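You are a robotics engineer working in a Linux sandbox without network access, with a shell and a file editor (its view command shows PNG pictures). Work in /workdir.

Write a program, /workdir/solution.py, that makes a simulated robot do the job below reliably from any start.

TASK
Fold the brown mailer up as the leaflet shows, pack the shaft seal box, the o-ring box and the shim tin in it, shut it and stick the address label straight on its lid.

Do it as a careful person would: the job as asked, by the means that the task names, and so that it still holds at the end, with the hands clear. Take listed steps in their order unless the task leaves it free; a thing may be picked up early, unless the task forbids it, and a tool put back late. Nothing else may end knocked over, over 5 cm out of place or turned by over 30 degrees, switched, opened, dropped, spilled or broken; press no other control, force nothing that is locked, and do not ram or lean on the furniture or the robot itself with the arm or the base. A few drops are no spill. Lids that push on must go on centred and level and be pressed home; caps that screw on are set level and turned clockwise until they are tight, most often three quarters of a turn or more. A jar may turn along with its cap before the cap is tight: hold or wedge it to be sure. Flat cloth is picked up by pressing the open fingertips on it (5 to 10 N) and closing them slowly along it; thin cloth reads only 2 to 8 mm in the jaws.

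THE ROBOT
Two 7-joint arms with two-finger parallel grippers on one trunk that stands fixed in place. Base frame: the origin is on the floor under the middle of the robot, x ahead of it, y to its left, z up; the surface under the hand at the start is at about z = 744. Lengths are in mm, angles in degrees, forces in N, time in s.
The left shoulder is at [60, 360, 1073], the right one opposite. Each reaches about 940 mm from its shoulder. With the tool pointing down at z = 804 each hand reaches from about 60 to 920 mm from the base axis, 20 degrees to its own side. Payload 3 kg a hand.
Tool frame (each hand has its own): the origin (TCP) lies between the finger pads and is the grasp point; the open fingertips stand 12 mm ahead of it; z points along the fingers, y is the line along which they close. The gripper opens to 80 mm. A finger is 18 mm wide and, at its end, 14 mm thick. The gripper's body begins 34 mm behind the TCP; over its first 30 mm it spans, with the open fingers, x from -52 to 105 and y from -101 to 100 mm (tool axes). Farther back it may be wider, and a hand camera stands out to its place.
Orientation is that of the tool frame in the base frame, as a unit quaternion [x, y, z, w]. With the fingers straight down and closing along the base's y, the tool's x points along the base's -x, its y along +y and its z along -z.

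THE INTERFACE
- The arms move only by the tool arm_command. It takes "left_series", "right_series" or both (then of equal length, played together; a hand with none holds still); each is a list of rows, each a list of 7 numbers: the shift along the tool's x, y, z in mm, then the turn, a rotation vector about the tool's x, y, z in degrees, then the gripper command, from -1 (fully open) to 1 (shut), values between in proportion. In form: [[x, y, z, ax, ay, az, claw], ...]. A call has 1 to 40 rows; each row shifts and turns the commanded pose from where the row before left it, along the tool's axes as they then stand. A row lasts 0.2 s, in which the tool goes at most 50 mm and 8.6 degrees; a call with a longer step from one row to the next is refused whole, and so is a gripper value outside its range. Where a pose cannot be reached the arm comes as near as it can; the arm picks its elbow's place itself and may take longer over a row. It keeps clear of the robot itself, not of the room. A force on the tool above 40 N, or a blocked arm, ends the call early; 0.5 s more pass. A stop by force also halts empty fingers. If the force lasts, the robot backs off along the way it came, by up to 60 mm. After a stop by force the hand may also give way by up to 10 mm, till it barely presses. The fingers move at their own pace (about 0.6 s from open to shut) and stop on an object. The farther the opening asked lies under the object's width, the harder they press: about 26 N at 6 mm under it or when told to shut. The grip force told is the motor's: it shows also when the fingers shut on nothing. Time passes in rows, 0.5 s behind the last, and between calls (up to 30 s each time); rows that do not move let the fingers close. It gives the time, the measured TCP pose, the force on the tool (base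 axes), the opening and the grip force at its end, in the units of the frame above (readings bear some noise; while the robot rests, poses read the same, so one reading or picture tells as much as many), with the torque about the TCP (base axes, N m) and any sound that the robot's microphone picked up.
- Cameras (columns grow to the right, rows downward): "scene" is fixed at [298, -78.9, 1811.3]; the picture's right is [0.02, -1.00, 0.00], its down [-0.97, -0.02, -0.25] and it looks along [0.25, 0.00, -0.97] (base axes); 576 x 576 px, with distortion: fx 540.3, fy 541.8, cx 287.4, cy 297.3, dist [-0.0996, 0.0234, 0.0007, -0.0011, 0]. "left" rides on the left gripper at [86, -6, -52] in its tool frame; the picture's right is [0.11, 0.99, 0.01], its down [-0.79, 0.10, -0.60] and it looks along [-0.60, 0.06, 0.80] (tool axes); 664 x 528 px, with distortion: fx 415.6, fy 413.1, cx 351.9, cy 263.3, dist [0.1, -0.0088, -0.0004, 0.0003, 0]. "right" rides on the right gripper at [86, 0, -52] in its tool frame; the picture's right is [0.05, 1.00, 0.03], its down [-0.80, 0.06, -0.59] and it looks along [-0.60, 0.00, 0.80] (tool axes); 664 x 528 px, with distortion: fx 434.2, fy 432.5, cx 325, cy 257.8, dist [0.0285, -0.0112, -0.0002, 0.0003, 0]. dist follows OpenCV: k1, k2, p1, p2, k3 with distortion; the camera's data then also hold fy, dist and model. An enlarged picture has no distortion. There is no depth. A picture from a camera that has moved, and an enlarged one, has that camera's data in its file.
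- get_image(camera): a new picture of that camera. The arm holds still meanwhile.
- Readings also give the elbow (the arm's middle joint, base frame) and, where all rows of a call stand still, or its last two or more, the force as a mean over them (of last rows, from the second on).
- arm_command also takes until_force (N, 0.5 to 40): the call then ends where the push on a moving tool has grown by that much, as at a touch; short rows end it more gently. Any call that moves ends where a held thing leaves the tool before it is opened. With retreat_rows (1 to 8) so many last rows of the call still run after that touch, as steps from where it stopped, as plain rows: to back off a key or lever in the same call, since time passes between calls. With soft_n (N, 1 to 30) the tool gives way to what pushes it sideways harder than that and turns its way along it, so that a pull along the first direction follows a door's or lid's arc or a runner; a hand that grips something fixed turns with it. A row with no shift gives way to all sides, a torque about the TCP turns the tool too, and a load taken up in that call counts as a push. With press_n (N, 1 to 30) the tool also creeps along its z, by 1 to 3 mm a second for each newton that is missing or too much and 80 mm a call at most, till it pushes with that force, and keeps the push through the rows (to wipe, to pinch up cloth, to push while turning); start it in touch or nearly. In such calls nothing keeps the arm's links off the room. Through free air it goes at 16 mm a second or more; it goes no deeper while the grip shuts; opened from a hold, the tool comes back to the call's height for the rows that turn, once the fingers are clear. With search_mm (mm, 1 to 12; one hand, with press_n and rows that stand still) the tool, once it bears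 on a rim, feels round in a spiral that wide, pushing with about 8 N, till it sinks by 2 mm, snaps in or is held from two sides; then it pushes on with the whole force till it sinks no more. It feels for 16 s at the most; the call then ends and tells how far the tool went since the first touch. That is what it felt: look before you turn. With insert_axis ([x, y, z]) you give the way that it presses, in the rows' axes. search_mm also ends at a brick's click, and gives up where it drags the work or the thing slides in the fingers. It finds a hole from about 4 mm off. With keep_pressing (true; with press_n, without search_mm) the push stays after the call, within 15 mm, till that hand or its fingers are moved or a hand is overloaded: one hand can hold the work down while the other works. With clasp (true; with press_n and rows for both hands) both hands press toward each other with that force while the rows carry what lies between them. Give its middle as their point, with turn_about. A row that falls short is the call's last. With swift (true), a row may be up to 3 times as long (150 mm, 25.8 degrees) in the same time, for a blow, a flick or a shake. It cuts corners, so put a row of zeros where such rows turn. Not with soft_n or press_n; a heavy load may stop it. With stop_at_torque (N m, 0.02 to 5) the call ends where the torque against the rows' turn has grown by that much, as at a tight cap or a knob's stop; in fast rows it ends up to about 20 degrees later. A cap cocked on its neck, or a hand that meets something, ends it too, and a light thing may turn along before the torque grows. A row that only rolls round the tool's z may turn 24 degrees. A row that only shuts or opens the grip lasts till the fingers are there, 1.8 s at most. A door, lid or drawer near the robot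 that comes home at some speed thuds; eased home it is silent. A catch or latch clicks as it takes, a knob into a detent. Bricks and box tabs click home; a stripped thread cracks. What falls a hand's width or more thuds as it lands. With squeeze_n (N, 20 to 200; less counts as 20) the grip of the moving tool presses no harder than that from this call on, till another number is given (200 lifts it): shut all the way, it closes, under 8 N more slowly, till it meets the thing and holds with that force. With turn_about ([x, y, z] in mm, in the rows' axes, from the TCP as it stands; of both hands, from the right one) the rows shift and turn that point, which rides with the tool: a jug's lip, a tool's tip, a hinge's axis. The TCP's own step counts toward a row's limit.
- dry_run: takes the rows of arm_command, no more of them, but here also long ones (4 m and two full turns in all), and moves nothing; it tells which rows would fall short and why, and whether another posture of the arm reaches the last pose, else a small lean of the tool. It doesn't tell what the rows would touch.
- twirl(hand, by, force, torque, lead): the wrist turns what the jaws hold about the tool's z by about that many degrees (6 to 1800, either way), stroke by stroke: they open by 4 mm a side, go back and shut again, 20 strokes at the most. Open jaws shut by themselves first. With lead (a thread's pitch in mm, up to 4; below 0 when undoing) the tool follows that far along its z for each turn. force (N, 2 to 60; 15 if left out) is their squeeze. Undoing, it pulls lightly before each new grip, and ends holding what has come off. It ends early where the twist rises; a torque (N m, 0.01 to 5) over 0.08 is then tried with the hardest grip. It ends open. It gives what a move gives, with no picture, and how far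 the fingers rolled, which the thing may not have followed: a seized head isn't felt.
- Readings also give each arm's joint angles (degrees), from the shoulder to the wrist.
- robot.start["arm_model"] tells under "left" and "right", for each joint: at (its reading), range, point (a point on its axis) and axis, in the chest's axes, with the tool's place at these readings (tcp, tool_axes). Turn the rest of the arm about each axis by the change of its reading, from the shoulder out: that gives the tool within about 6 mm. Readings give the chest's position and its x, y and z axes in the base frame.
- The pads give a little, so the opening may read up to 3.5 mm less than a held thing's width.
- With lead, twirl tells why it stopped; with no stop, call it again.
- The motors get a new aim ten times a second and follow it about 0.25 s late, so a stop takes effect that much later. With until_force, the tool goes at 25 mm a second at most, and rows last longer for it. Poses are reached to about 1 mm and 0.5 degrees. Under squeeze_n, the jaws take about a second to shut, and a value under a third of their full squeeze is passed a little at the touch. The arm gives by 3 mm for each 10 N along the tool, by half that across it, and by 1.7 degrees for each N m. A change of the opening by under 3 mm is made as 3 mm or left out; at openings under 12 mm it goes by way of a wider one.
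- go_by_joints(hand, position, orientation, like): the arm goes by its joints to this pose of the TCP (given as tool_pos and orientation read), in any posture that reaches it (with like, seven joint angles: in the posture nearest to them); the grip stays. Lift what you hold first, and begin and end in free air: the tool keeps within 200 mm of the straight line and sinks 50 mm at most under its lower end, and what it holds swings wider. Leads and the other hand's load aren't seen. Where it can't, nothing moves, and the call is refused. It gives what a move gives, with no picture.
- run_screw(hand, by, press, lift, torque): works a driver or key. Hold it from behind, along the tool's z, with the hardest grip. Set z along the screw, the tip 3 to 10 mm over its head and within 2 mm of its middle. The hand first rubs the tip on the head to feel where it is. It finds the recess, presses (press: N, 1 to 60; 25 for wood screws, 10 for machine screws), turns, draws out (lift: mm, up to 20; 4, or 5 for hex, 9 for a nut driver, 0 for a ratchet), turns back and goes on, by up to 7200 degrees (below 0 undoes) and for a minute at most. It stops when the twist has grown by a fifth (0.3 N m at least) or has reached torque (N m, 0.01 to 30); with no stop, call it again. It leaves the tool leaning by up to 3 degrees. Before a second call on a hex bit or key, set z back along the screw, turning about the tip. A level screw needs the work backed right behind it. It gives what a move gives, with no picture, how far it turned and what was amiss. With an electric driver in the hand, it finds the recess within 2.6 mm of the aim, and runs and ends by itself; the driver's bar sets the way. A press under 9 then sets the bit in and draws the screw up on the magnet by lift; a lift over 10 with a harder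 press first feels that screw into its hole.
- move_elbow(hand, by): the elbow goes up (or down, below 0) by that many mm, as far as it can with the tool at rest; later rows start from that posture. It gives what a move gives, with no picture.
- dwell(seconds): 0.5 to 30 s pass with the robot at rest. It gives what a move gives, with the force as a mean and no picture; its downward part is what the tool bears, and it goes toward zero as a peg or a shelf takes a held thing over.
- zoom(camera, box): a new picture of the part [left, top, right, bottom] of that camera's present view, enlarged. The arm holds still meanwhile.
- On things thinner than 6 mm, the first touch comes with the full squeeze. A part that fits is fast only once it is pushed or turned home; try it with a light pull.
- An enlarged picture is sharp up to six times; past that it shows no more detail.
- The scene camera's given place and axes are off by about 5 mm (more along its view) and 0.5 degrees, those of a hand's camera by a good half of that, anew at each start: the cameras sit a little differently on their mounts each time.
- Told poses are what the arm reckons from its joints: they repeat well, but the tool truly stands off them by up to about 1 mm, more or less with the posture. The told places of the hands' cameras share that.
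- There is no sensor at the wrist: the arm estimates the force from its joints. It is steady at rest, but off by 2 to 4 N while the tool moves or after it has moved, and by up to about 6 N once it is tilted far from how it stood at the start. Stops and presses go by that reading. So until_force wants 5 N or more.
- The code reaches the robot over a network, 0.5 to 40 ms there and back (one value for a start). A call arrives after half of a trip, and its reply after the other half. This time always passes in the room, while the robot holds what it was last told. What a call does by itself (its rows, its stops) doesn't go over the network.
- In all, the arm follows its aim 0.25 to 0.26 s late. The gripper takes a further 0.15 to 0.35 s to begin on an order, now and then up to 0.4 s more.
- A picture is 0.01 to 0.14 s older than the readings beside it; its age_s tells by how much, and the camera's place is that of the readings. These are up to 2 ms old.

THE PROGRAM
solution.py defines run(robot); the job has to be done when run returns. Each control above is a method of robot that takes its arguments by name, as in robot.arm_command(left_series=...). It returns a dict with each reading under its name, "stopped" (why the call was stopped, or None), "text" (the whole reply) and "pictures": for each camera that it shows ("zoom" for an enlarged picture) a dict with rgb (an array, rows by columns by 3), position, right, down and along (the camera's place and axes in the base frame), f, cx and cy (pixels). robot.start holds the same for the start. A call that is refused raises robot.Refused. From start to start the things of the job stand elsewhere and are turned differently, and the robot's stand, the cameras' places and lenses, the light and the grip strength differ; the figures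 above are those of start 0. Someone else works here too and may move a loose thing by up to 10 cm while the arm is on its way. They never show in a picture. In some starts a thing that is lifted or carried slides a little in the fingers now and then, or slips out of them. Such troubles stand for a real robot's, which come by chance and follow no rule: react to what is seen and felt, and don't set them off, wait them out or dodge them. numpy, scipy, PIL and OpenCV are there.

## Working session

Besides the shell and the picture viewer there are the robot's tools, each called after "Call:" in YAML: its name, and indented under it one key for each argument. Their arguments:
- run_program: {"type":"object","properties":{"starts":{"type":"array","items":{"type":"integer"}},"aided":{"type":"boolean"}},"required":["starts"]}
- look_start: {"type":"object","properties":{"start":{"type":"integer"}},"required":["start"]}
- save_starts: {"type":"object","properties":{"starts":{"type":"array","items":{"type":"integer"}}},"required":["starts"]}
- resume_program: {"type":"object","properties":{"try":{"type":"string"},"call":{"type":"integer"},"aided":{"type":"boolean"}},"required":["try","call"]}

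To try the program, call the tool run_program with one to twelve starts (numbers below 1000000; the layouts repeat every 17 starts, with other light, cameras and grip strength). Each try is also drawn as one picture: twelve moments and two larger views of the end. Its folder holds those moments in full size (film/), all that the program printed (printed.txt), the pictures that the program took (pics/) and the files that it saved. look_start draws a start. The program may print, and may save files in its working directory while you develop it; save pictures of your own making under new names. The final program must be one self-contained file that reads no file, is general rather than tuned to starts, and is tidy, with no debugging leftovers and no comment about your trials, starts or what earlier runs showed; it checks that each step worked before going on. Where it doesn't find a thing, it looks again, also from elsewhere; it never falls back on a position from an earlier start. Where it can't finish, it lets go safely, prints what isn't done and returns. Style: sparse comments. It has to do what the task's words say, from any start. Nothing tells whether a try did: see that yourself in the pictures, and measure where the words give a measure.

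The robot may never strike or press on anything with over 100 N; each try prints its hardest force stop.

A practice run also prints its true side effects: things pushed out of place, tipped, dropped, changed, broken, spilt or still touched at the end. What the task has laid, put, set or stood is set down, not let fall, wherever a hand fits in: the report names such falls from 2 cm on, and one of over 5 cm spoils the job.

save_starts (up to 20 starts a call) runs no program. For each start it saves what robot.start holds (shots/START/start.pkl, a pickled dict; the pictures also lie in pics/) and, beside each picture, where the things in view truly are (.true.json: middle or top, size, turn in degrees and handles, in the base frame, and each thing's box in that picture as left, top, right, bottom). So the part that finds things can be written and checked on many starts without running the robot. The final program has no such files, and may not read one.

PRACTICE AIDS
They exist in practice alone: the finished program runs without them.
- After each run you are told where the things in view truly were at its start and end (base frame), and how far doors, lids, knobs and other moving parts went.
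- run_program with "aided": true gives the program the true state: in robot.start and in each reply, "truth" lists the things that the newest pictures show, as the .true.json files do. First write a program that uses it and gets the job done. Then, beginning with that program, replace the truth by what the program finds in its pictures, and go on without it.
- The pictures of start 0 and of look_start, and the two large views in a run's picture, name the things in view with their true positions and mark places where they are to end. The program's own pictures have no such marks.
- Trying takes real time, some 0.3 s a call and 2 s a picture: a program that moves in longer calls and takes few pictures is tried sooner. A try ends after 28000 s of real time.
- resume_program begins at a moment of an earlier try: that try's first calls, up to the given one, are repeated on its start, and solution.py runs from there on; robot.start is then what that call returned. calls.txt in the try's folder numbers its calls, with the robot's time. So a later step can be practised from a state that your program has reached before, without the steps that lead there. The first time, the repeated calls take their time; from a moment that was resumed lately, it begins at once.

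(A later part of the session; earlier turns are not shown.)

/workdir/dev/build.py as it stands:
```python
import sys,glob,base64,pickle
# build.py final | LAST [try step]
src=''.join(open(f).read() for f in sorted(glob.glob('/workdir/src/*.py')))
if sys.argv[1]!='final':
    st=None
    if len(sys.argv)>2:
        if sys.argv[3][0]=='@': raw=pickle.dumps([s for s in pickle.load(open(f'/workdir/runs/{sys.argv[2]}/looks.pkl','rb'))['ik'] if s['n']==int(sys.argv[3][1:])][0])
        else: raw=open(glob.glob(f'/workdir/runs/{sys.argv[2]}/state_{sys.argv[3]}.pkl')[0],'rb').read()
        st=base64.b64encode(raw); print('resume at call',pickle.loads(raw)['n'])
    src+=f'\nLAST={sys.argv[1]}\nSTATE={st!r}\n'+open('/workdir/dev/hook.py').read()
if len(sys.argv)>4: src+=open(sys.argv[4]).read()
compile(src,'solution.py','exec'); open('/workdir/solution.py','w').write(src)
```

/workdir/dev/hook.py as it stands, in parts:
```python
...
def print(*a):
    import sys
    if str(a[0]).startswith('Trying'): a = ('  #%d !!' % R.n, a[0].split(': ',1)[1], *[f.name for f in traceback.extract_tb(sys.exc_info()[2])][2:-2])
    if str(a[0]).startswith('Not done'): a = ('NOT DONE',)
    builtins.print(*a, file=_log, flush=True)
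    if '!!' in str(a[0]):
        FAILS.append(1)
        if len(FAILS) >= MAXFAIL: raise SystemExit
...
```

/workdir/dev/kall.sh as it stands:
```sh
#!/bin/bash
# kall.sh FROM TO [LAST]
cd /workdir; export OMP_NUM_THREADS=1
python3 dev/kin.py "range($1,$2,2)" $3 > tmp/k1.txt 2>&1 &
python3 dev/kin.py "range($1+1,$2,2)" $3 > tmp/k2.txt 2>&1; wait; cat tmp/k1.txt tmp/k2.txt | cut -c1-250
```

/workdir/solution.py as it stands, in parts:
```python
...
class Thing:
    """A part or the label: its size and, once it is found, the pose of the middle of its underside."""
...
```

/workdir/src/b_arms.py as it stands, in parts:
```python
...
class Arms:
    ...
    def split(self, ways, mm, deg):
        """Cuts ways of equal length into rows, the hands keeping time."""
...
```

```bash
cd /workdir; ls runs/103_start208/film | tr '\n' ' '; ls runs/103_start208/pics | grep png | tail -50 | tr '\n' ' '; cat runs/103_start208/pics/$(ls runs/103_start208/pics | grep left.json | tail -1)
```

```text
00_0s.png 01_31s.png 02_75s.png 03_119s.png 04_174s.png 05_242s.png 06_302s.png 07_421s.png 08_587s.png 09_732s.png 10_859s.png 11_999s.png 516_left.png 517_zoom.png 518_left.png 519_right.png 524_left.png 533_zoom.png 534_left.png 535_right.png 542_left.png 543_zoom.png 544_left.png 545_right.png 548_left.png 559_left.png 560_zoom.png 561_left.png 562_right.png 566_zoom.png 567_left.png 568_right.png 571_left.png 574_left.png 578_left.png 585_zoom.png 586_left.png 587_right.png 593_left.png 594_zoom.png 595_left.png 596_right.png 599_zoom.png 600_left.png 601_right.png 607_zoom.png 608_left.png 609_right.png 638_zoom.png 639_left.png 640_right.png 644_right.png 647_right.png 667_right.png 671_zoom.png 672_left.png 673_right.png 707_zoom.png 708_left.png 709_right.png 713_right.png 714_left.png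 {"position": [459.2, 322.2, 1068.3], "right": [0.9792, 0.1911, -0.0677], "down": [0.1674, -0.5751, 0.8007], "along": [0.1141, -0.7954, -0.5952], "f": 414.9, "cx": 340.1, "cy": 256.5, "fy": 414.3, "dist": [0.0997, -0.0296, 0.0003, 0.0, 0], "model": "radial", "age_s": 0.046}
```

View /workdir/runs/103_start208/film.png

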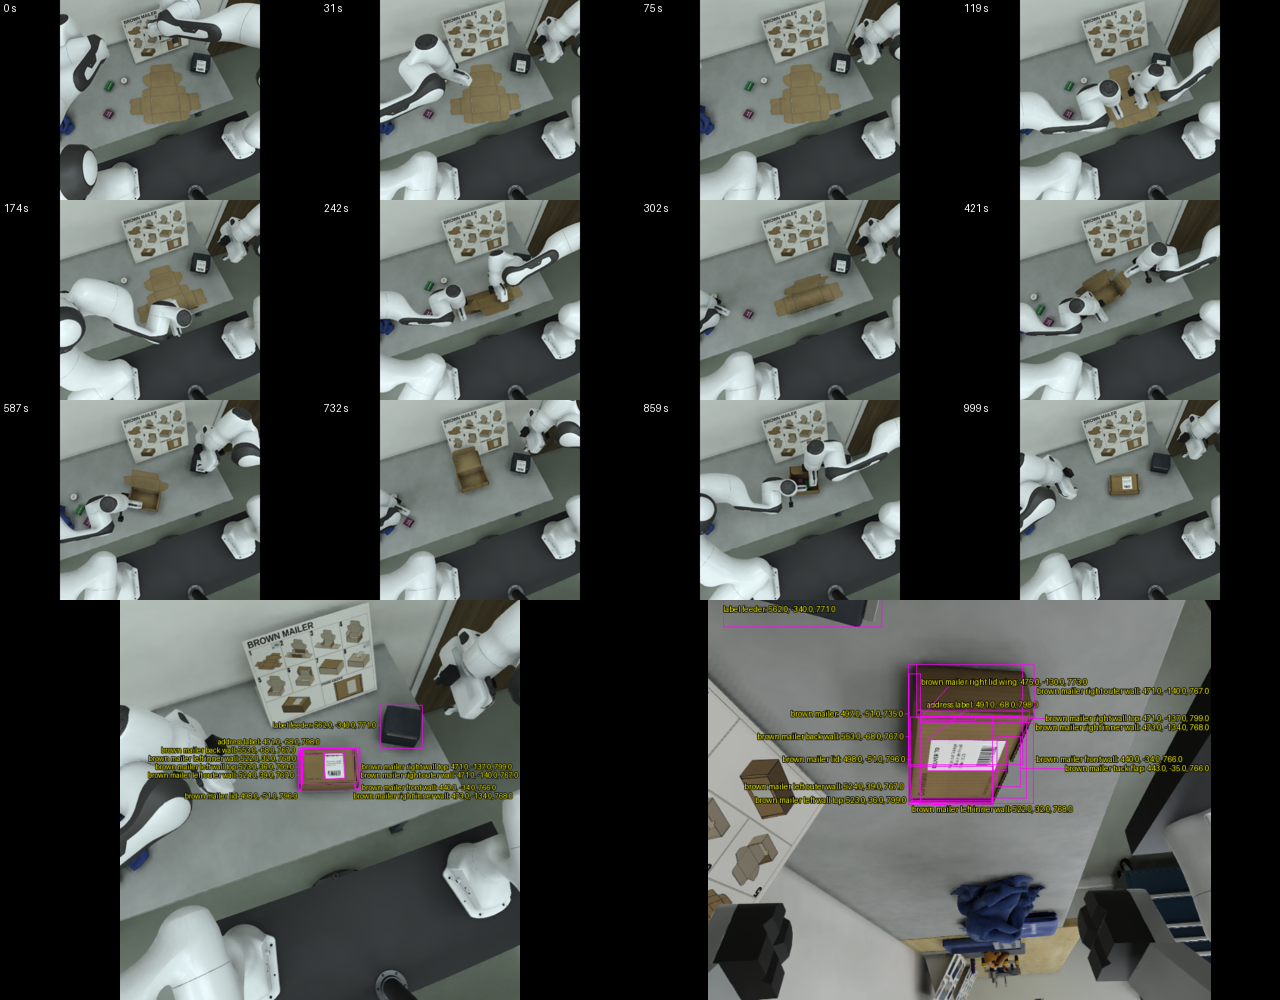

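```bash
cd /workdir; cat > dev/ends.py <<'EOF'
import sys,glob,os
from PIL import Image,ImageDraw
runs=sorted(glob.glob(f'/workdir/runs/{sys.argv[1]}_*')); W,H=250,220
out=Image.new('RGB',(6*W,H*((len(runs)+2)//3)))
for i,r in enumerate(runs):
    P=sorted(glob.glob(r+'/pics/*.png'),key=lambda p:int(os.path.basename(p).split('_')[0])); k=[p.split('_')[-1][:-4] for p in P]
    j=[j for j in range(1,len(P)-1) if k[j]=='left' and k[j+1]=='zoom' and k[j-1]=='right'][-1]
    last=[p for p,n in zip(P,k) if n=='right'][-1]
    for c,p in enumerate((P[j],last)):
        im=Image.open(p).convert('RGB').crop((110,100,560,496)).resize((W,H)); ImageDraw.Draw(im).text((4,4),r.split('start')[1],fill='yellow')
        out.paste(im,((i%3*2+c)*W,i//3*H))
out.save('/workdir/tmp/ends_%s.png'%sys.argv[1])
EOF
python3 dev/ends.py 103
```

```text
(no output)
```

View /workdir/tmp/ends_103.png

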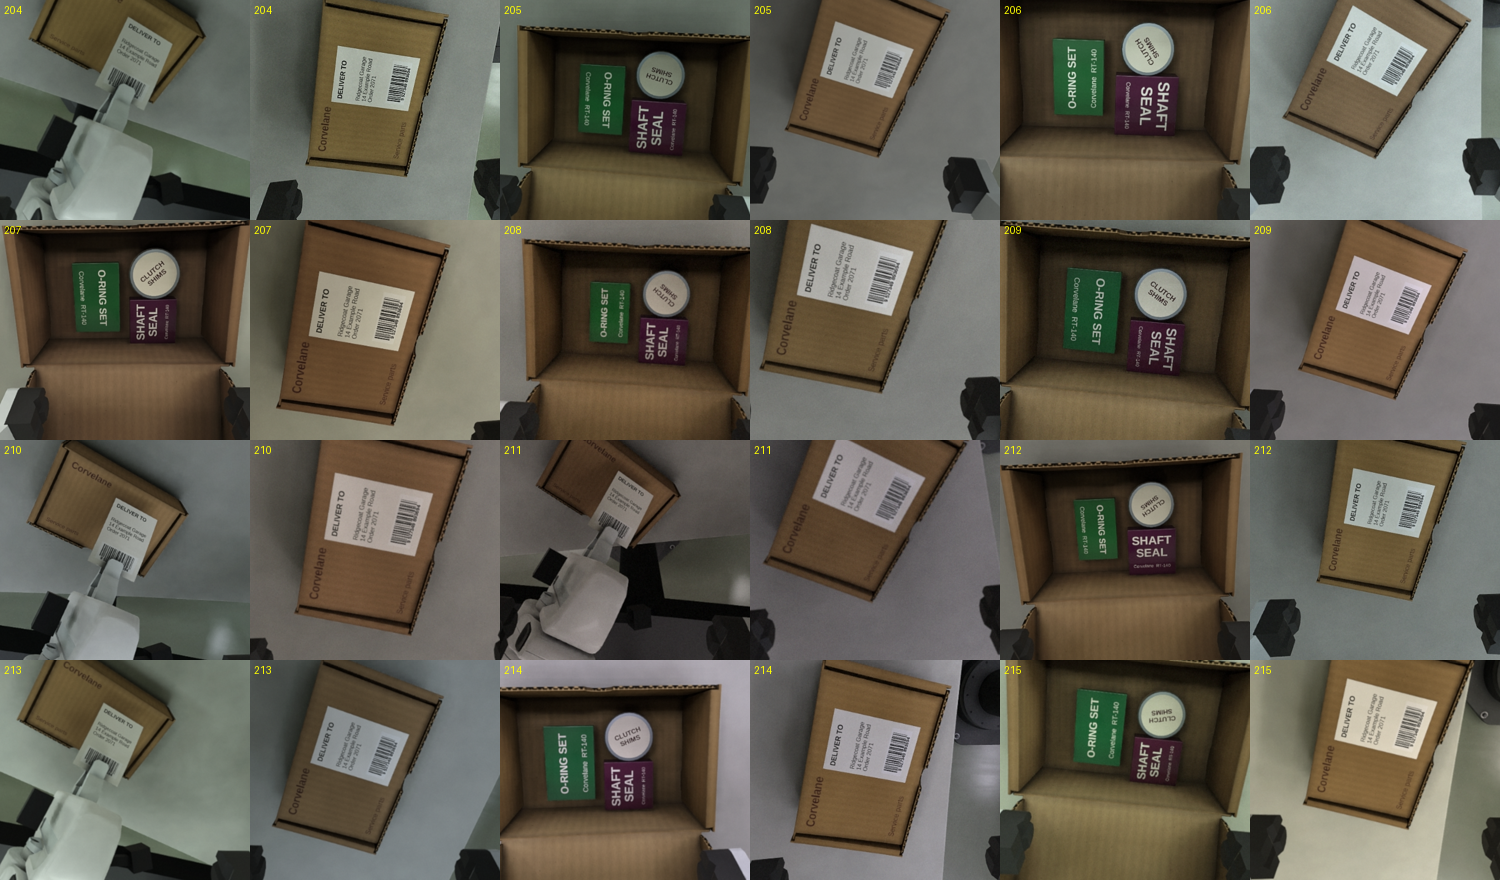

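```bash
cd /workdir; sed -i "s/ and k\[j-1\]=='right'\]\[-1\]/ and k[j-1]=='right' and j<len(P)-12][-1]/" dev/ends.py; python3 dev/ends.py 103; python3 - <<'EOF'
from PIL import Image
import glob
m=Image.open('/workdir/tmp/ends_103.png'); out=Image.new('RGB',(1200,220+400))
for c,i in enumerate((0,6,7,9)): out.paste(m.crop((i%3*500,i//3*220,i%3*500+250,i//3*220+220)),(c*250,0))
for c,s in enumerate((208,213)):
    im=Image.open(sorted(glob.glob(f'/workdir/runs/103_start{s}/film/11_*'))[0]); w,h=im.size; print(w,h)
    out.paste(im.crop((int(.25*w),0,int(.75*w),int(.4*h))).resize((600,400),Image.LANCZOS),(c*600,220))
out.save('/workdir/tmp/a.png')
EOF
ls tmp | grep -i leaf; grep -n "parts" dev/fake.py
```

```text
640 400
640 400
19:    for p in b.parts: t=T[p.name]; p.T=level(*t['centre'][:2],b.z,t['yaw']); p.size=np.array(t['size'])
20:    t=T['address label']; b.label.T=level(*t['centre'],t['yaw']); b.note_feeder(); b.first_places=[p.T for p in b.parts]
```

View /workdir/tmp/a.png

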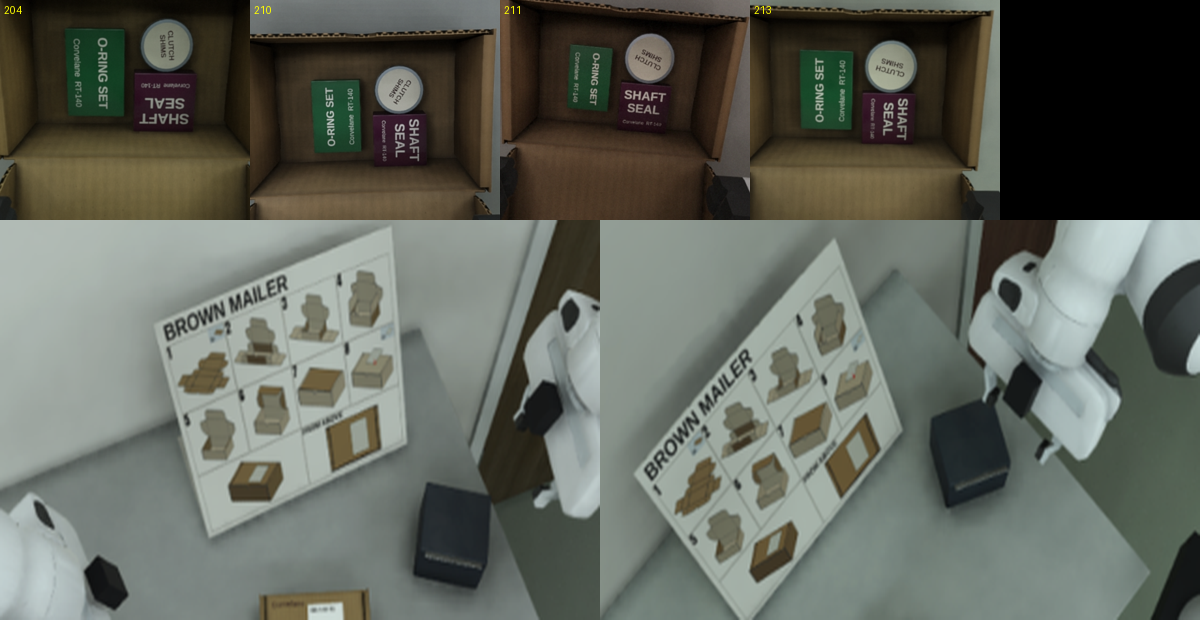

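```bash
cd /workdir; cp solution.py tmp/final_103.py; dev/ed <<'EOF'
@@@
        self.parts = [Thing("o-ring box", greenness, (69, 45, 17), (4, 3, 0.7), 180),
                      Thing("shaft seal box", purpleness, (51, 51, 18), (3, 3, 0.7), 90),
===
        self.parts = [Thing("shaft seal box", purpleness, (51, 51, 18), (3, 3, 0.7), 90),
                      Thing("o-ring box", greenness, (69, 45, 17), (4, 3, 0.7), 180),
@@@
    rings, seal, tin = bench.parts
    slots = {rings: (31, 6, 0), seal: (-27, 56.5 - seal.size[:2].mean() / 2, 4),
===
    seal, rings, tin = bench.parts
    slots = {seal: (-27, 56.5 - seal.size[:2].mean() / 2, 4), rings: (31, -5, 0),
EOF
grep -n "parts\[" src/*; python3 dev/build.py final; python3 -c "import solution"; diff tmp/final_103.py solution.py; dev/kall.sh 0 17 | grep -v "^ *sl" | sed -E 's/ c[0-9]+\([^)]*\)//g'
```

```text
1164,1165c1164,1165
<         self.parts = [Thing("o-ring box", greenness, (69, 45, 17), (4, 3, 0.7), 180),
<                       Thing("shaft seal box", purpleness, (51, 51, 18), (3, 3, 0.7), 90),
---
>         self.parts = [Thing("shaft seal box", purpleness, (51, 51, 18), (3, 3, 0.7), 90),
>                       Thing("o-ring box", greenness, (69, 45, 17), (4, 3, 0.7), 180),
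1808,1809c1808,1809
<     rings, seal, tin = bench.parts
<     slots = {rings: (31, 6, 0), seal: (-27, 56.5 - seal.size[:2].mean() / 2, 4),
---
>     seal, rings, tin = bench.parts
>     slots = {seal: (-27, 56.5 - seal.size[:2].mean() / 2, 4), rings: (31, -5, 0),
0 t722 e33 JJ.0.1.2a.3aa.4.5.6.7.8a.9a.10a.11.12.13
2 t749 e45 J.0.1.2.3aaa.4.5.6.7.8a.9a.10a.11.12.13
4 t750 e49 JJ.0.1.2.3aaa.4.5.6.7.8a.9a.10a.11.12.13
6 t762 e41 JJ.0.1.2a.3aa.4a LEFT15 .5.6.7.8a.9a.10a.11.12.13
8 t756 e44 J.0.1aa.2.3a
    miss10 r (106,21,31) cam(-2,-9) z(-1,5) q(11,52,36,102,-92,33,119).4.5.6.7.8a.9a.10a.11.12.13
10 t743 e39 JJ.0.1.2a.3aa.4a.5.6.7.8a.9a.10a.11.12.13
12 t742 e46 JJ.0.1a.2a.3.4a.5.6.7.8a.9a.10a.11.12.13
14 t724 e36 JJ.0.1a.2.3aa.4.5.6.7.8a.9a.10a.11.12.13
16 t720 e34 JJ.0.1a.2.3.4.5.6.7a.8a.9a.10a.11.12.13
1 t767 e46 J.0.1aaa
3 t833 e60 JJ.0.1a.2a.3.4.5.6.7.8a.9a.10a.11.12.13
5 t752 e47 JJ.0.1aaa.2.3.4.5.6.7.8a.9a.10a.11.12.13
7 t751 e41 JJ.0.1a.2.3.4.5.6.7.8a.9a.10a.11.12.13
9 t755 e41 J.0.1aaa.2.3a.4.5.6.7.8a.9a.10a.11.12.13
11 t716 e35 JJ.0.1.2aa.3.4.5.6.7.8a.9a.10a.11.12.13
13 t727 e28 JJ.0.1aa r1 label13l(-160,81,10)r(165,-84,10) .2.3a.4.5.6.7.8a.9a.10a.11.12.13
15 t719 e41 J.0.1.2.3a
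```

Call:
run_program:
  starts: [216,217,218,219,220,4029,4030,4031,4032,4033,4034,4035]

```text
start 216: the program ran to its end; ended at 1026 s after 672 calls; force stops 0; side effects: none; picture: runs/104_start216/film.png
truly, at the start (base frame, mm): brown mailer middle [430.0, -71.0, 734.0], turned -106.0 degrees; shaft seal box middle [740.0, 35.0, 741.0], turned 50.0 degrees; brown mailer inside top [434.0, -72.0, 735.0], turned -106.0 degrees; o-ring box middle [686.0, 101.0, 741.0], turned -1.0 degrees; shim tin middle [547.0, 313.0, 741.0], turned -61.0 degrees; address label middle [523.0, -415.0, 807.0], turned -83.0 degrees; brown mailer left inner wall middle [483.0, 116.0, 734.0], turned to 0.0 degrees (shut 90.0, open 0.0); brown mailer left wall top middle [473.0, 83.0, 734.0], turned to 0.0 degrees (shut 90.0, open 0.0); brown mailer left outer wall middle [464.0, 50.0, 734.0], turned to -0.0 degrees (shut 90.0, open 0.0); brown mailer left back ear middle [547.0, 17.0, 734.0], turned to 0.0 degrees (shut 90.0, open 0.0); brown mailer right back ear middle [485.0, -207.0, 734.0], turned to 0.0 degrees (shut 90.0, open 0.0); brown mailer left front ear middle [376.0, 65.0, 734.0], turned to -0.0 degrees (shut 90.0, open 0.0); brown mailer right lid wing middle [575.0, -221.0, 734.0], turned to 0.0 degrees (shut 90.0, open 0.0); brown mailer left lid wing middle [632.0, -18.0, 734.0], turned to 0.0 degrees (shut 90.0, open 0.0); brown mailer right outer wall middle [396.0, -191.0, 734.0], turned to -0.0 degrees (shut 90.0, open 0.0); brown mailer right wall top middle [387.0, -225.0, 734.0], turned to 0.0 degrees (shut 90.0, open 0.0)
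truly, at the end (base frame, mm): brown mailer middle [489.0, 42.0, 734.0], turned -120.0 degrees; address label middle [479.0, 26.0, 796.0], turned -120.0 degrees; brown mailer left wall top middle [535.0, 120.0, 797.0], turned to 81.3 degrees (shut 90.0, open 0.0); label feeder middle [563.0, -410.0, 770.0], turned -83.0 degrees; brown mailer left front ear middle [506.0, 137.0, 764.0], turned to 89.5 degrees (shut 90.0, open 0.0); brown mailer right wall top middle [443.0, -35.0, 797.0], turned to 79.7 degrees (shut 90.0, open 0.0); brown mailer left lid wing middle [531.0, 113.0, 771.0], turned to 90.5 degrees (shut 90.0, open 0.0); brown mailer left outer wall middle [536.0, 123.0, 766.0], turned to 89.6 degrees (shut 90.0, open 0.0); brown mailer left inner wall middle [533.0, 117.0, 767.0], turned to 98.0 degrees (shut 90.0, open 0.0); brown mailer right outer wall middle [441.0, -38.0, 766.0], turned to 89.6 degrees (shut 90.0, open 0.0); brown mailer right lid wing middle [447.0, -29.0, 771.0], turned to 89.1 degrees (shut 90.0, open 0.0); brown mailer right inner wall middle [445.0, -32.0, 767.0], turned to 99.5 degrees (shut 90.0, open 0.0); brown mailer lid middle [489.0, 42.0, 794.0], turned to 91.1 degrees (shut 90.0, open 0.0); brown mailer front wall middle [438.0, 73.0, 765.0], turned to 89.2 degrees (shut 90.0, open 0.0); brown mailer tuck flap middle [440.0, 71.0, 764.0], turned to 88.5 degrees (shut 90.0, open 0.0); brown mailer back wall middle [539.0, 13.0, 765.0], turned to 91.2 degrees (shut 90.0, open 0.0)
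truly, parts that move: brown mailer left inner wall turns from 90 (shut) to 0 (open) degrees: 0 at the start, 0 to 109.9 on the way, 98 at the end; brown mailer left wall top turns from 90 (shut) to 0 (open) degrees: 0 at the start, -0.2 to 99.2 on the way, 81.3 at the end; brown mailer left outer wall turns from 90 (shut) to 0 (open) degrees: -0 at the start, -0 to 90.4 on the way, 89.6 at the end; brown mailer left back ear turns from 90 (shut) to 0 (open) degrees: 0 at the start, -32.1 to 154.7 on the way, 89.5 at the end; brown mailer right back ear turns from 90 (shut) to 0 (open) degrees: 0 at the start, -32.1 to 147.4 on the way, 89.5 at the end; brown mailer left front ear turns from 90 (shut) to 0 (open) degrees: -0 at the start, -0 to 153.9 on the way, 89.5 at the end; brown mailer right lid wing turns from 90 (shut) to 0 (open) degrees: 0 at the start, 0 to 145.2 on the way, 89.1 at the end; brown mailer left lid wing turns from 90 (shut) to 0 (open) degrees: 0 at the start, -0.3 to 156.4 on the way, 90.5 at the end

start 217: the program ran to its end; ended at 930 s after 620 calls; force stops 0; side effects: none; picture: runs/104_start217/film.png
truly, at the start (base frame, mm): brown mailer middle [561.0, -80.0, 739.0], turned -61.0 degrees; shaft seal box middle [776.0, 191.0, 747.0], turned -49.0 degrees; brown mailer inside top [565.0, -78.0, 741.0], turned -61.0 degrees; o-ring box middle [508.0, 229.0, 746.0], turned -28.0 degrees; shim tin middle [658.0, 246.0, 746.0], turned 53.0 degrees; address label middle [679.0, -348.0, 813.0], turned -109.0 degrees; brown mailer right front ear middle [540.0, -224.0, 739.0], turned to -0.0 degrees (shut 90.0, open 0.0); brown mailer front wall middle [482.0, -123.0, 739.0], turned to 0.0 degrees (shut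 90.0, open 0.0); brown mailer right outer wall middle [622.0, -189.0, 739.0], turned to -0.0 degrees (shut 90.0, open 0.0); brown mailer right wall top middle [639.0, -219.0, 739.0], turned to 0.0 degrees (shut 90.0, open 0.0); brown mailer right inner wall middle [655.0, -249.0, 739.0], turned to 0.0 degrees (shut 90.0, open 0.0); brown mailer left front ear middle [427.0, -21.0, 739.0], turned to -0.0 degrees (shut 90.0, open 0.0); brown mailer right back ear middle [696.0, -138.0, 739.0], turned to 0.0 degrees (shut 90.0, open 0.0); label feeder middle [717.0, -361.0, 775.0], turned -109.0 degrees; brown mailer left inner wall middle [467.0, 90.0, 739.0], turned to 0.0 degrees (shut 90.0, open 0.0); brown mailer back wall middle [641.0, -36.0, 739.0], turned to -0.0 degrees (shut 90.0, open 0.0)
truly, at the end (base frame, mm): brown mailer middle [529.0, 39.0, 739.0], turned -106.0 degrees; address label middle [525.0, 20.0, 802.0], turned -106.0 degrees; brown mailer left wall top middle [554.0, 125.0, 803.0], turned to 82.2 degrees (shut 90.0, open 0.0); brown mailer right wall top middle [504.0, -48.0, 803.0], turned to 80.4 degrees (shut 90.0, open 0.0); brown mailer left front ear middle [522.0, 134.0, 770.0], turned to 89.5 degrees (shut 90.0, open 0.0); brown mailer left outer wall middle [555.0, 129.0, 771.0], turned to 89.6 degrees (shut 90.0, open 0.0); brown mailer left lid wing middle [552.0, 118.0, 777.0], turned to 89.1 degrees (shut 90.0, open 0.0); brown mailer left inner wall middle [553.0, 122.0, 772.0], turned to 97.1 degrees (shut 90.0, open 0.0); brown mailer right outer wall middle [503.0, -51.0, 771.0], turned to 89.6 degrees (shut 90.0, open 0.0); brown mailer right lid wing middle [507.0, -40.0, 777.0], turned to 90.3 degrees (shut 90.0,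 open 0.0); brown mailer right inner wall middle [505.0, -44.0, 772.0], turned to 98.9 degrees (shut 90.0, open 0.0); label feeder middle [718.0, -361.0, 775.0], turned -109.0 degrees; brown mailer lid middle [529.0, 39.0, 800.0], turned to 91.2 degrees (shut 90.0, open 0.0); brown mailer front wall middle [472.0, 55.0, 771.0], turned to 89.3 degrees (shut 90.0, open 0.0); brown mailer tuck flap middle [475.0, 54.0, 770.0], turned to 88.4 degrees (shut 90.0, open 0.0); brown mailer back wall middle [585.0, 23.0, 771.0], turned to 91.1 degrees (shut 90.0, open 0.0)
truly, parts that move: brown mailer right front ear turns from 90 (shut) to 0 (open) degrees: -0 at the start, -0 to 152.5 on the way, 89.5 at the end; brown mailer front wall turns from 90 (shut) to 0 (open) degrees: 0 at the start, 0 to 127.2 on the way, 89.3 at the end; brown mailer right outer wall turns from 90 (shut) to 0 (open) degrees: -0 at the start, -0 to 90.4 on the way, 89.6 at the end; brown mailer right wall top turns from 90 (shut) to 0 (open) degrees: 0 at the start, 0 to 95.7 on the way, 80.4 at the end; brown mailer right inner wall turns from 90 (shut) to 0 (open) degrees: 0 at the start, 0 to 109.5 on the way, 98.9 at the end; brown mailer left front ear turns from 90 (shut) to 0 (open) degrees: -0 at the start, -0 to 152.6 on the way, 89.5 at the end; brown mailer right back ear turns from 90 (shut) to 0 (open) degrees: 0 at the start, -30.2 to 151 on the way, 89.5 at the end; brown mailer left inner wall turns from 90 (shut) to 0 (open) degrees: 0 at the start, 0 to 108.9 on the way, 97.1 at the end

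start 218: the program ran to its end; ended at 941 s after 617 calls; force stops 0; side effects: none; picture: runs/104_start218/film.png
truly, at the start (base frame, mm): brown mailer middle [509.0, -57.0, 746.0], turned -81.0 degrees; shaft seal box middle [648.0, 323.0, 754.0], turned 12.0 degrees; brown mailer inside top [513.0, -56.0, 747.0], turned -81.0 degrees; o-ring box middle [796.0, 110.0, 752.0], turned 170.0 degrees; shim tin middle [636.0, 228.0, 753.0], turned 161.0 degrees; address label middle [618.0, -299.0, 819.0], turned -106.0 degrees; brown mailer right outer wall middle [528.0, -180.0, 746.0], turned to -0.0 degrees (shut 90.0, open 0.0); brown mailer right wall top middle [533.0, -215.0, 746.0], turned to 0.0 degrees (shut 90.0, open 0.0); brown mailer right back ear middle [615.0, -158.0, 746.0], turned to 0.0 degrees (shut 90.0, open 0.0); brown mailer right inner wall middle [539.0, -248.0, 746.0], turned to 0.0 degrees (shut 90.0, open 0.0); label feeder middle [657.0, -311.0, 782.0], turned -106.0 degrees; brown mailer right front ear middle [439.0, -185.0, 746.0], turned to -0.0 degrees (shut 90.0, open 0.0); brown mailer right lid wing middle [703.0, -133.0, 746.0], turned to 0.0 degrees (shut 90.0, open 0.0); brown mailer back wall middle [598.0, -43.0, 746.0], turned to -0.0 degrees (shut 90.0, open 0.0); brown mailer left inner wall middle [478.0, 135.0, 746.0], turned to 0.0 degrees (shut 90.0, open 0.0); brown mailer lid middle [686.0, -29.0, 746.0], turned to -0.0 degrees (shut 90.0, open 0.0)
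truly, at the end (base frame, mm): brown mailer middle [525.0, 41.0, 746.0], turned -105.0 degrees; address label middle [519.0, 22.0, 808.0], turned -105.0 degrees; brown mailer left wall top middle [549.0, 128.0, 809.0], turned to 83.7 degrees (shut 90.0, open 0.0); label feeder middle [657.0, -311.0, 782.0], turned -106.0 degrees; brown mailer right wall top middle [501.0, -46.0, 809.0], turned to 84.6 degrees (shut 90.0, open 0.0); brown mailer left outer wall middle [550.0, 131.0, 778.0], turned to 89.6 degrees (shut 90.0, open 0.0); brown mailer left lid wing middle [548.0, 120.0, 783.0], turned to 89.1 degrees (shut 90.0, open 0.0); brown mailer left inner wall middle [548.0, 124.0, 779.0], turned to 95.6 degrees (shut 90.0, open 0.0); brown mailer right outer wall middle [500.0, -49.0, 778.0], turned to 89.6 degrees (shut 90.0, open 0.0); brown mailer right lid wing middle [504.0, -38.0, 783.0], turned to 89.7 degrees (shut 90.0, open 0.0); brown mailer right inner wall middle [502.0, -42.0, 778.0], turned to 94.7 degrees (shut 90.0, open 0.0); brown mailer right front ear middle [469.0, -37.0, 776.0], turned to 89.5 degrees (shut 90.0, open 0.0); brown mailer lid middle [526.0, 41.0, 806.0], turned to 91.1 degrees (shut 90.0, open 0.0); brown mailer front wall middle [468.0, 57.0, 777.0], turned to 89.2 degrees (shut 90.0, open 0.0); brown mailer tuck flap middle [471.0, 56.0, 776.0], turned to 88.5 degrees (shut 90.0, open 0.0); brown mailer back wall middle [582.0, 25.0, 777.0], turned to 91.2 degrees (shut 90.0, open 0.0)
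truly, parts that move: brown mailer right outer wall turns from 90 (shut) to 0 (open) degrees: -0 at the start, -0 to 90.4 on the way, 89.6 at the end; brown mailer right wall top turns from 90 (shut) to 0 (open) degrees: 0 at the start, -0.1 to 97.4 on the way, 84.6 at the end; brown mailer right back ear turns from 90 (shut) to 0 (open) degrees: 0 at the start, -37.7 to 149.7 on the way, 89.5 at the end; brown mailer right inner wall turns from 90 (shut) to 0 (open) degrees: 0 at the start, 0 to 111 on the way, 94.7 at the end; brown mailer right front ear turns from 90 (shut) to 0 (open) degrees: -0 at the start, -0 to 154.9 on the way, 89.5 at the end; brown mailer right lid wing turns from 90 (shut) to 0 (open) degrees: 0 at the start, 0 to 152.6 on the way, 89.7 at the end; brown mailer back wall turns from 90 (shut) to 0 (open) degrees: -0 at the start, -0 to 150.6 on the way, 91.2 at the end; brown mailer left inner wall turns from 90 (shut) to 0 (open) degrees: 0 at the start, 0 to 97.4 on the way, 95.6 at the end
Trying to fold and lock the right side: the shim tin is not gripped

start 219: the program ran to its end; ended at 949 s after 629 calls; force stops 0; side effects: none; picture: runs/104_start219/film.png
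truly, at the start (base frame, mm): brown mailer middle [474.0, 74.0, 745.0], turned -68.0 degrees; shaft seal box middle [616.0, 368.0, 752.0], turned 80.0 degrees; brown mailer inside top [478.0, 76.0, 746.0], turned -68.0 degrees; o-ring box middle [500.0, 524.0, 752.0], turned 4.0 degrees; shim tin middle [378.0, 438.0, 752.0], turned 157.0 degrees; address label middle [635.0, -177.0, 819.0], turned -94.0 degrees; brown mailer right back ear middle [601.0, 1.0, 745.0], turned to 0.0 degrees (shut 90.0, open 0.0); brown mailer right outer wall middle [522.0, -41.0, 745.0], turned to -0.0 degrees (shut 90.0, open 0.0); brown mailer back wall middle [558.0, 109.0, 745.0], turned to -0.0 degrees (shut 90.0, open 0.0); brown mailer right wall top middle [535.0, -73.0, 745.0], turned to 0.0 degrees (shut 90.0, open 0.0); brown mailer right lid wing middle [681.0, 46.0, 745.0], turned to 0.0 degrees (shut 90.0, open 0.0); brown mailer right inner wall middle [548.0, -105.0, 745.0], turned to 0.0 degrees (shut 90.0, open 0.0); brown mailer lid middle [640.0, 143.0, 745.0], turned to -0.0 degrees (shut 90.0, open 0.0); brown mailer right front ear middle [436.0, -67.0, 745.0], turned to -0.0 degrees (shut 90.0, open 0.0); brown mailer front wall middle [391.0, 40.0, 745.0], turned to 0.0 degrees (shut 90.0, open 0.0); brown mailer left back ear middle [512.0, 216.0, 745.0], turned to 0.0 degrees (shut 90.0, open 0.0)
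truly, at the end (base frame, mm): brown mailer middle [493.0, 220.0, 745.0], turned -121.0 degrees; address label middle [482.0, 202.0, 807.0], turned -121.0 degrees; brown mailer left wall top middle [540.0, 297.0, 808.0], turned to 82.3 degrees (shut 90.0, open 0.0); brown mailer right wall top middle [446.0, 143.0, 809.0], turned to 79.9 degrees (shut 90.0, open 0.0); brown mailer left outer wall middle [541.0, 300.0, 777.0], turned to 89.6 degrees (shut 90.0, open 0.0); brown mailer left lid wing middle [536.0, 290.0, 782.0], turned to 90.2 degrees (shut 90.0, open 0.0); brown mailer left inner wall middle [538.0, 294.0, 778.0], turned to 97.0 degrees (shut 90.0, open 0.0); label feeder middle [676.0, -180.0, 781.0], turned -94.0 degrees; brown mailer right outer wall middle [445.0, 140.0, 777.0], turned to 89.6 degrees (shut 90.0, open 0.0); brown mailer right lid wing middle [452.0, 150.0, 782.0], turned to 92.1 degrees (shut 90.0, open 0.0); brown mailer right inner wall middle [448.0, 146.0, 778.0], turned to 99.3 degrees (shut 90.0, open 0.0); brown mailer lid middle [493.0, 220.0, 806.0], turned to 91.3 degrees (shut 90.0, open 0.0); brown mailer front wall middle [442.0, 251.0, 776.0], turned to 89.4 degrees (shut 90.0, open 0.0); brown mailer tuck flap middle [445.0, 249.0, 775.0], turned to 88.3 degrees (shut 90.0, open 0.0); brown mailer back wall middle [543.0, 190.0, 777.0], turned to 91.0 degrees (shut 90.0, open 0.0)
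truly, parts that move: brown mailer right back ear turns from 90 (shut) to 0 (open) degrees: 0 at the start, -38.9 to 151.1 on the way, 89.5 at the end; brown mailer right outer wall turns from 90 (shut) to 0 (open) degrees: -0 at the start, -0 to 90.4 on the way, 89.6 at the end; brown mailer back wall turns from 90 (shut) to 0 (open) degrees: -0 at the start, -0 to 151 on the way, 91 at the end; brown mailer right wall top turns from 90 (shut) to 0 (open) degrees: 0 at the start, -0.2 to 98.5 on the way, 79.9 at the end; brown mailer right lid wing turns from 90 (shut) to 0 (open) degrees: 0 at the start, 0 to 156.6 on the way, 92.1 at the end; brown mailer right inner wall turns from 90 (shut) to 0 (open) degrees: 0 at the start, 0 to 110.5 on the way, 99.3 at the end; brown mailer lid turns from 90 (shut) to 0 (open) degrees: -0 at the start, -115 to 91.5 on the way, 91.3 at the end; brown mailer right front ear turns from 90 (shut) to 0 (open) degrees: -0 at the start, -0 to 152.8 on the way, 89.5 at the end

start 220: the program ran to its end; ended at 350 s after 227 calls; force stops 0; side effects: none; picture: runs/104_start220/film.png
truly, at the start (base frame, mm): brown mailer middle [581.0, 110.0, 742.0], turned -67.0 degrees; shaft seal box middle [753.0, 467.0, 750.0], turned 95.0 degrees; brown mailer inside top [585.0, 112.0, 743.0], turned -67.0 degrees; o-ring box middle [635.0, 385.0, 748.0], turned 128.0 degrees; shim tin middle [528.0, 385.0, 749.0], turned -80.0 degrees; address label middle [738.0, -91.0, 815.0], turned -117.0 degrees; brown mailer left inner wall middle [507.0, 289.0, 742.0], turned to 0.0 degrees (shut 90.0, open 0.0); brown mailer left wall top middle [520.0, 258.0, 742.0], turned to 0.0 degrees (shut 90.0, open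 0.0); brown mailer left outer wall middle [533.0, 225.0, 742.0], turned to -0.0 degrees (shut 90.0, open 0.0); brown mailer left front ear middle [454.0, 183.0, 742.0], turned to -0.0 degrees (shut 90.0, open 0.0); brown mailer left back ear middle [619.0, 252.0, 742.0], turned to 0.0 degrees (shut 90.0, open 0.0); brown mailer right front ear middle [544.0, -32.0, 742.0], turned to -0.0 degrees (shut 90.0, open 0.0); brown mailer front wall middle [498.0, 75.0, 742.0], turned to 0.0 degrees (shut 90.0, open 0.0); brown mailer left lid wing middle [707.0, 277.0, 742.0], turned to 0.0 degrees (shut 90.0, open 0.0); brown mailer right outer wall middle [630.0, -5.0, 742.0], turned to -0.0 degrees (shut 90.0, open 0.0); brown mailer right wall top middle [643.0, -38.0, 742.0], turned to 0.0 degrees (shut 90.0, open 0.0)
truly, at the end (base frame, mm): brown mailer middle [582.0, 111.0, 742.0], turned -67.0 degrees; shaft seal box middle [753.0, 467.0, 750.0], turned 95.0 degrees; brown mailer inside top [586.0, 112.0, 743.0], turned -67.0 degrees; o-ring box middle [635.0, 385.0, 748.0], turned 128.0 degrees; shim tin middle [528.0, 385.0, 749.0], turned -80.0 degrees; address label middle [738.0, -91.0, 815.0], turned -117.0 degrees; brown mailer right front ear middle [544.0, -31.0, 742.0], turned to 0.0 degrees (shut 90.0, open 0.0); brown mailer right inner wall middle [656.0, -69.0, 742.0], turned to -0.0 degrees (shut 90.0, open 0.0); brown mailer left inner wall middle [507.0, 290.0, 742.0], turned to -0.0 degrees (shut 90.0, open 0.0); brown mailer right wall top middle [643.0, -37.0, 742.0], turned to -0.0 degrees (shut 90.0, open 0.0); brown mailer left wall top middle [520.0, 258.0, 742.0], turned to -0.0 degrees (shut 90.0, open 0.0); label feeder middle [774.0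, -109.0, 778.0], turned -117.0 degrees; brown mailer right outer wall middle [630.0, -5.0, 742.0], turned to 0.0 degrees (shut 90.0, open 0.0); brown mailer left back ear middle [620.0, 252.0, 742.0], turned to 0.0 degrees (shut 90.0, open 0.0); brown mailer left outer wall middle [534.0, 226.0, 742.0], turned to 0.0 degrees (shut 90.0, open 0.0); brown mailer left lid wing middle [708.0, 277.0, 742.0], turned to 0.0 degrees (shut 90.0, open 0.0)
truly, parts that move: brown mailer left inner wall turns from 90 (shut) to 0 (open) degrees: 0 at the start, 0 to 0 on the way, -0 at the end; brown mailer left wall top turns from 90 (shut) to 0 (open) degrees: 0 at the start, 0 to 0 on the way, -0 at the end; brown mailer left outer wall turns from 90 (shut) to 0 (open) degrees: -0 at the start, -0 to -0 on the way, 0 at the end; brown mailer left front ear turns from 90 (shut) to 0 (open) degrees: -0 at the start, -0 to -0 on the way, 0 at the end; brown mailer left back ear turns from 90 (shut) to 0 (open) degrees: 0 at the start, 0 to 0 on the way, 0 at the end; brown mailer right front ear turns from 90 (shut) to 0 (open) degrees: -0 at the start, -0 to -0 on the way, 0 at the end; brown mailer front wall turns from 90 (shut) to 0 (open) degrees: 0 at the start, 0 to 0 on the way, -0 at the end; brown mailer left lid wing turns from 90 (shut) to 0 (open) degrees: 0 at the start, 0 to 0 on the way, 0 at the end
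Trying to find the things: the shaft seal box is not found
Trying to find the things: the shaft seal box is not found
Trying to find the things: the shaft seal box is not found
Not done: find the things; raise the front wall; raise the back wall; fold and lock the right side; fold and lock the left side; crease the tuck flap; crease the left wing; crease the right wing; pack the shaft seal box; pack the o-ring box; pack the shim tin; shut the lid; lay the label on the lid; press label and lid down

start 4029: the program ran to its end; ended at 933 s after 621 calls; force stops 1, the hardest at 40 N; side effects: none; picture: runs/104_start4029/film.png
truly, at the start (base frame, mm): brown mailer middle [491.0, -153.0, 746.0], turned -80.0 degrees; shaft seal box middle [556.0, 132.0, 754.0], turned -136.0 degrees; brown mailer inside top [495.0, -152.0, 747.0], turned -80.0 degrees; o-ring box middle [678.0, 228.0, 753.0], turned -42.0 degrees; shim tin middle [584.0, 208.0, 752.0], turned -35.0 degrees; address label middle [621.0, -365.0, 819.0], turned -129.0 degrees; brown mailer front wall middle [402.0, -169.0, 746.0], turned to 0.0 degrees (shut 90.0, open 0.0); brown mailer right outer wall middle [513.0, -276.0, 746.0], turned to -0.0 degrees (shut 90.0, open 0.0); brown mailer right front ear middle [424.0, -283.0, 746.0], turned to -0.0 degrees (shut 90.0, open 0.0); brown mailer back wall middle [580.0, -136.0, 746.0], turned to -0.0 degrees (shut 90.0, open 0.0); brown mailer right wall top middle [519.0, -310.0, 746.0], turned to 0.0 degrees (shut 90.0, open 0.0); brown mailer right back ear middle [599.0, -251.0, 746.0], turned to 0.0 degrees (shut 90.0, open 0.0); brown mailer left inner wall middle [456.0, 38.0, 746.0], turned to 0.0 degrees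 (shut 90.0, open 0.0); brown mailer right inner wall middle [525.0, -344.0, 746.0], turned to 0.0 degrees (shut 90.0, open 0.0); brown mailer left outer wall middle [468.0, -30.0, 746.0], turned to -0.0 degrees (shut 90.0, open 0.0); brown mailer left wall top middle [462.0, 5.0, 746.0], turned to 0.0 degrees (shut 90.0, open 0.0)
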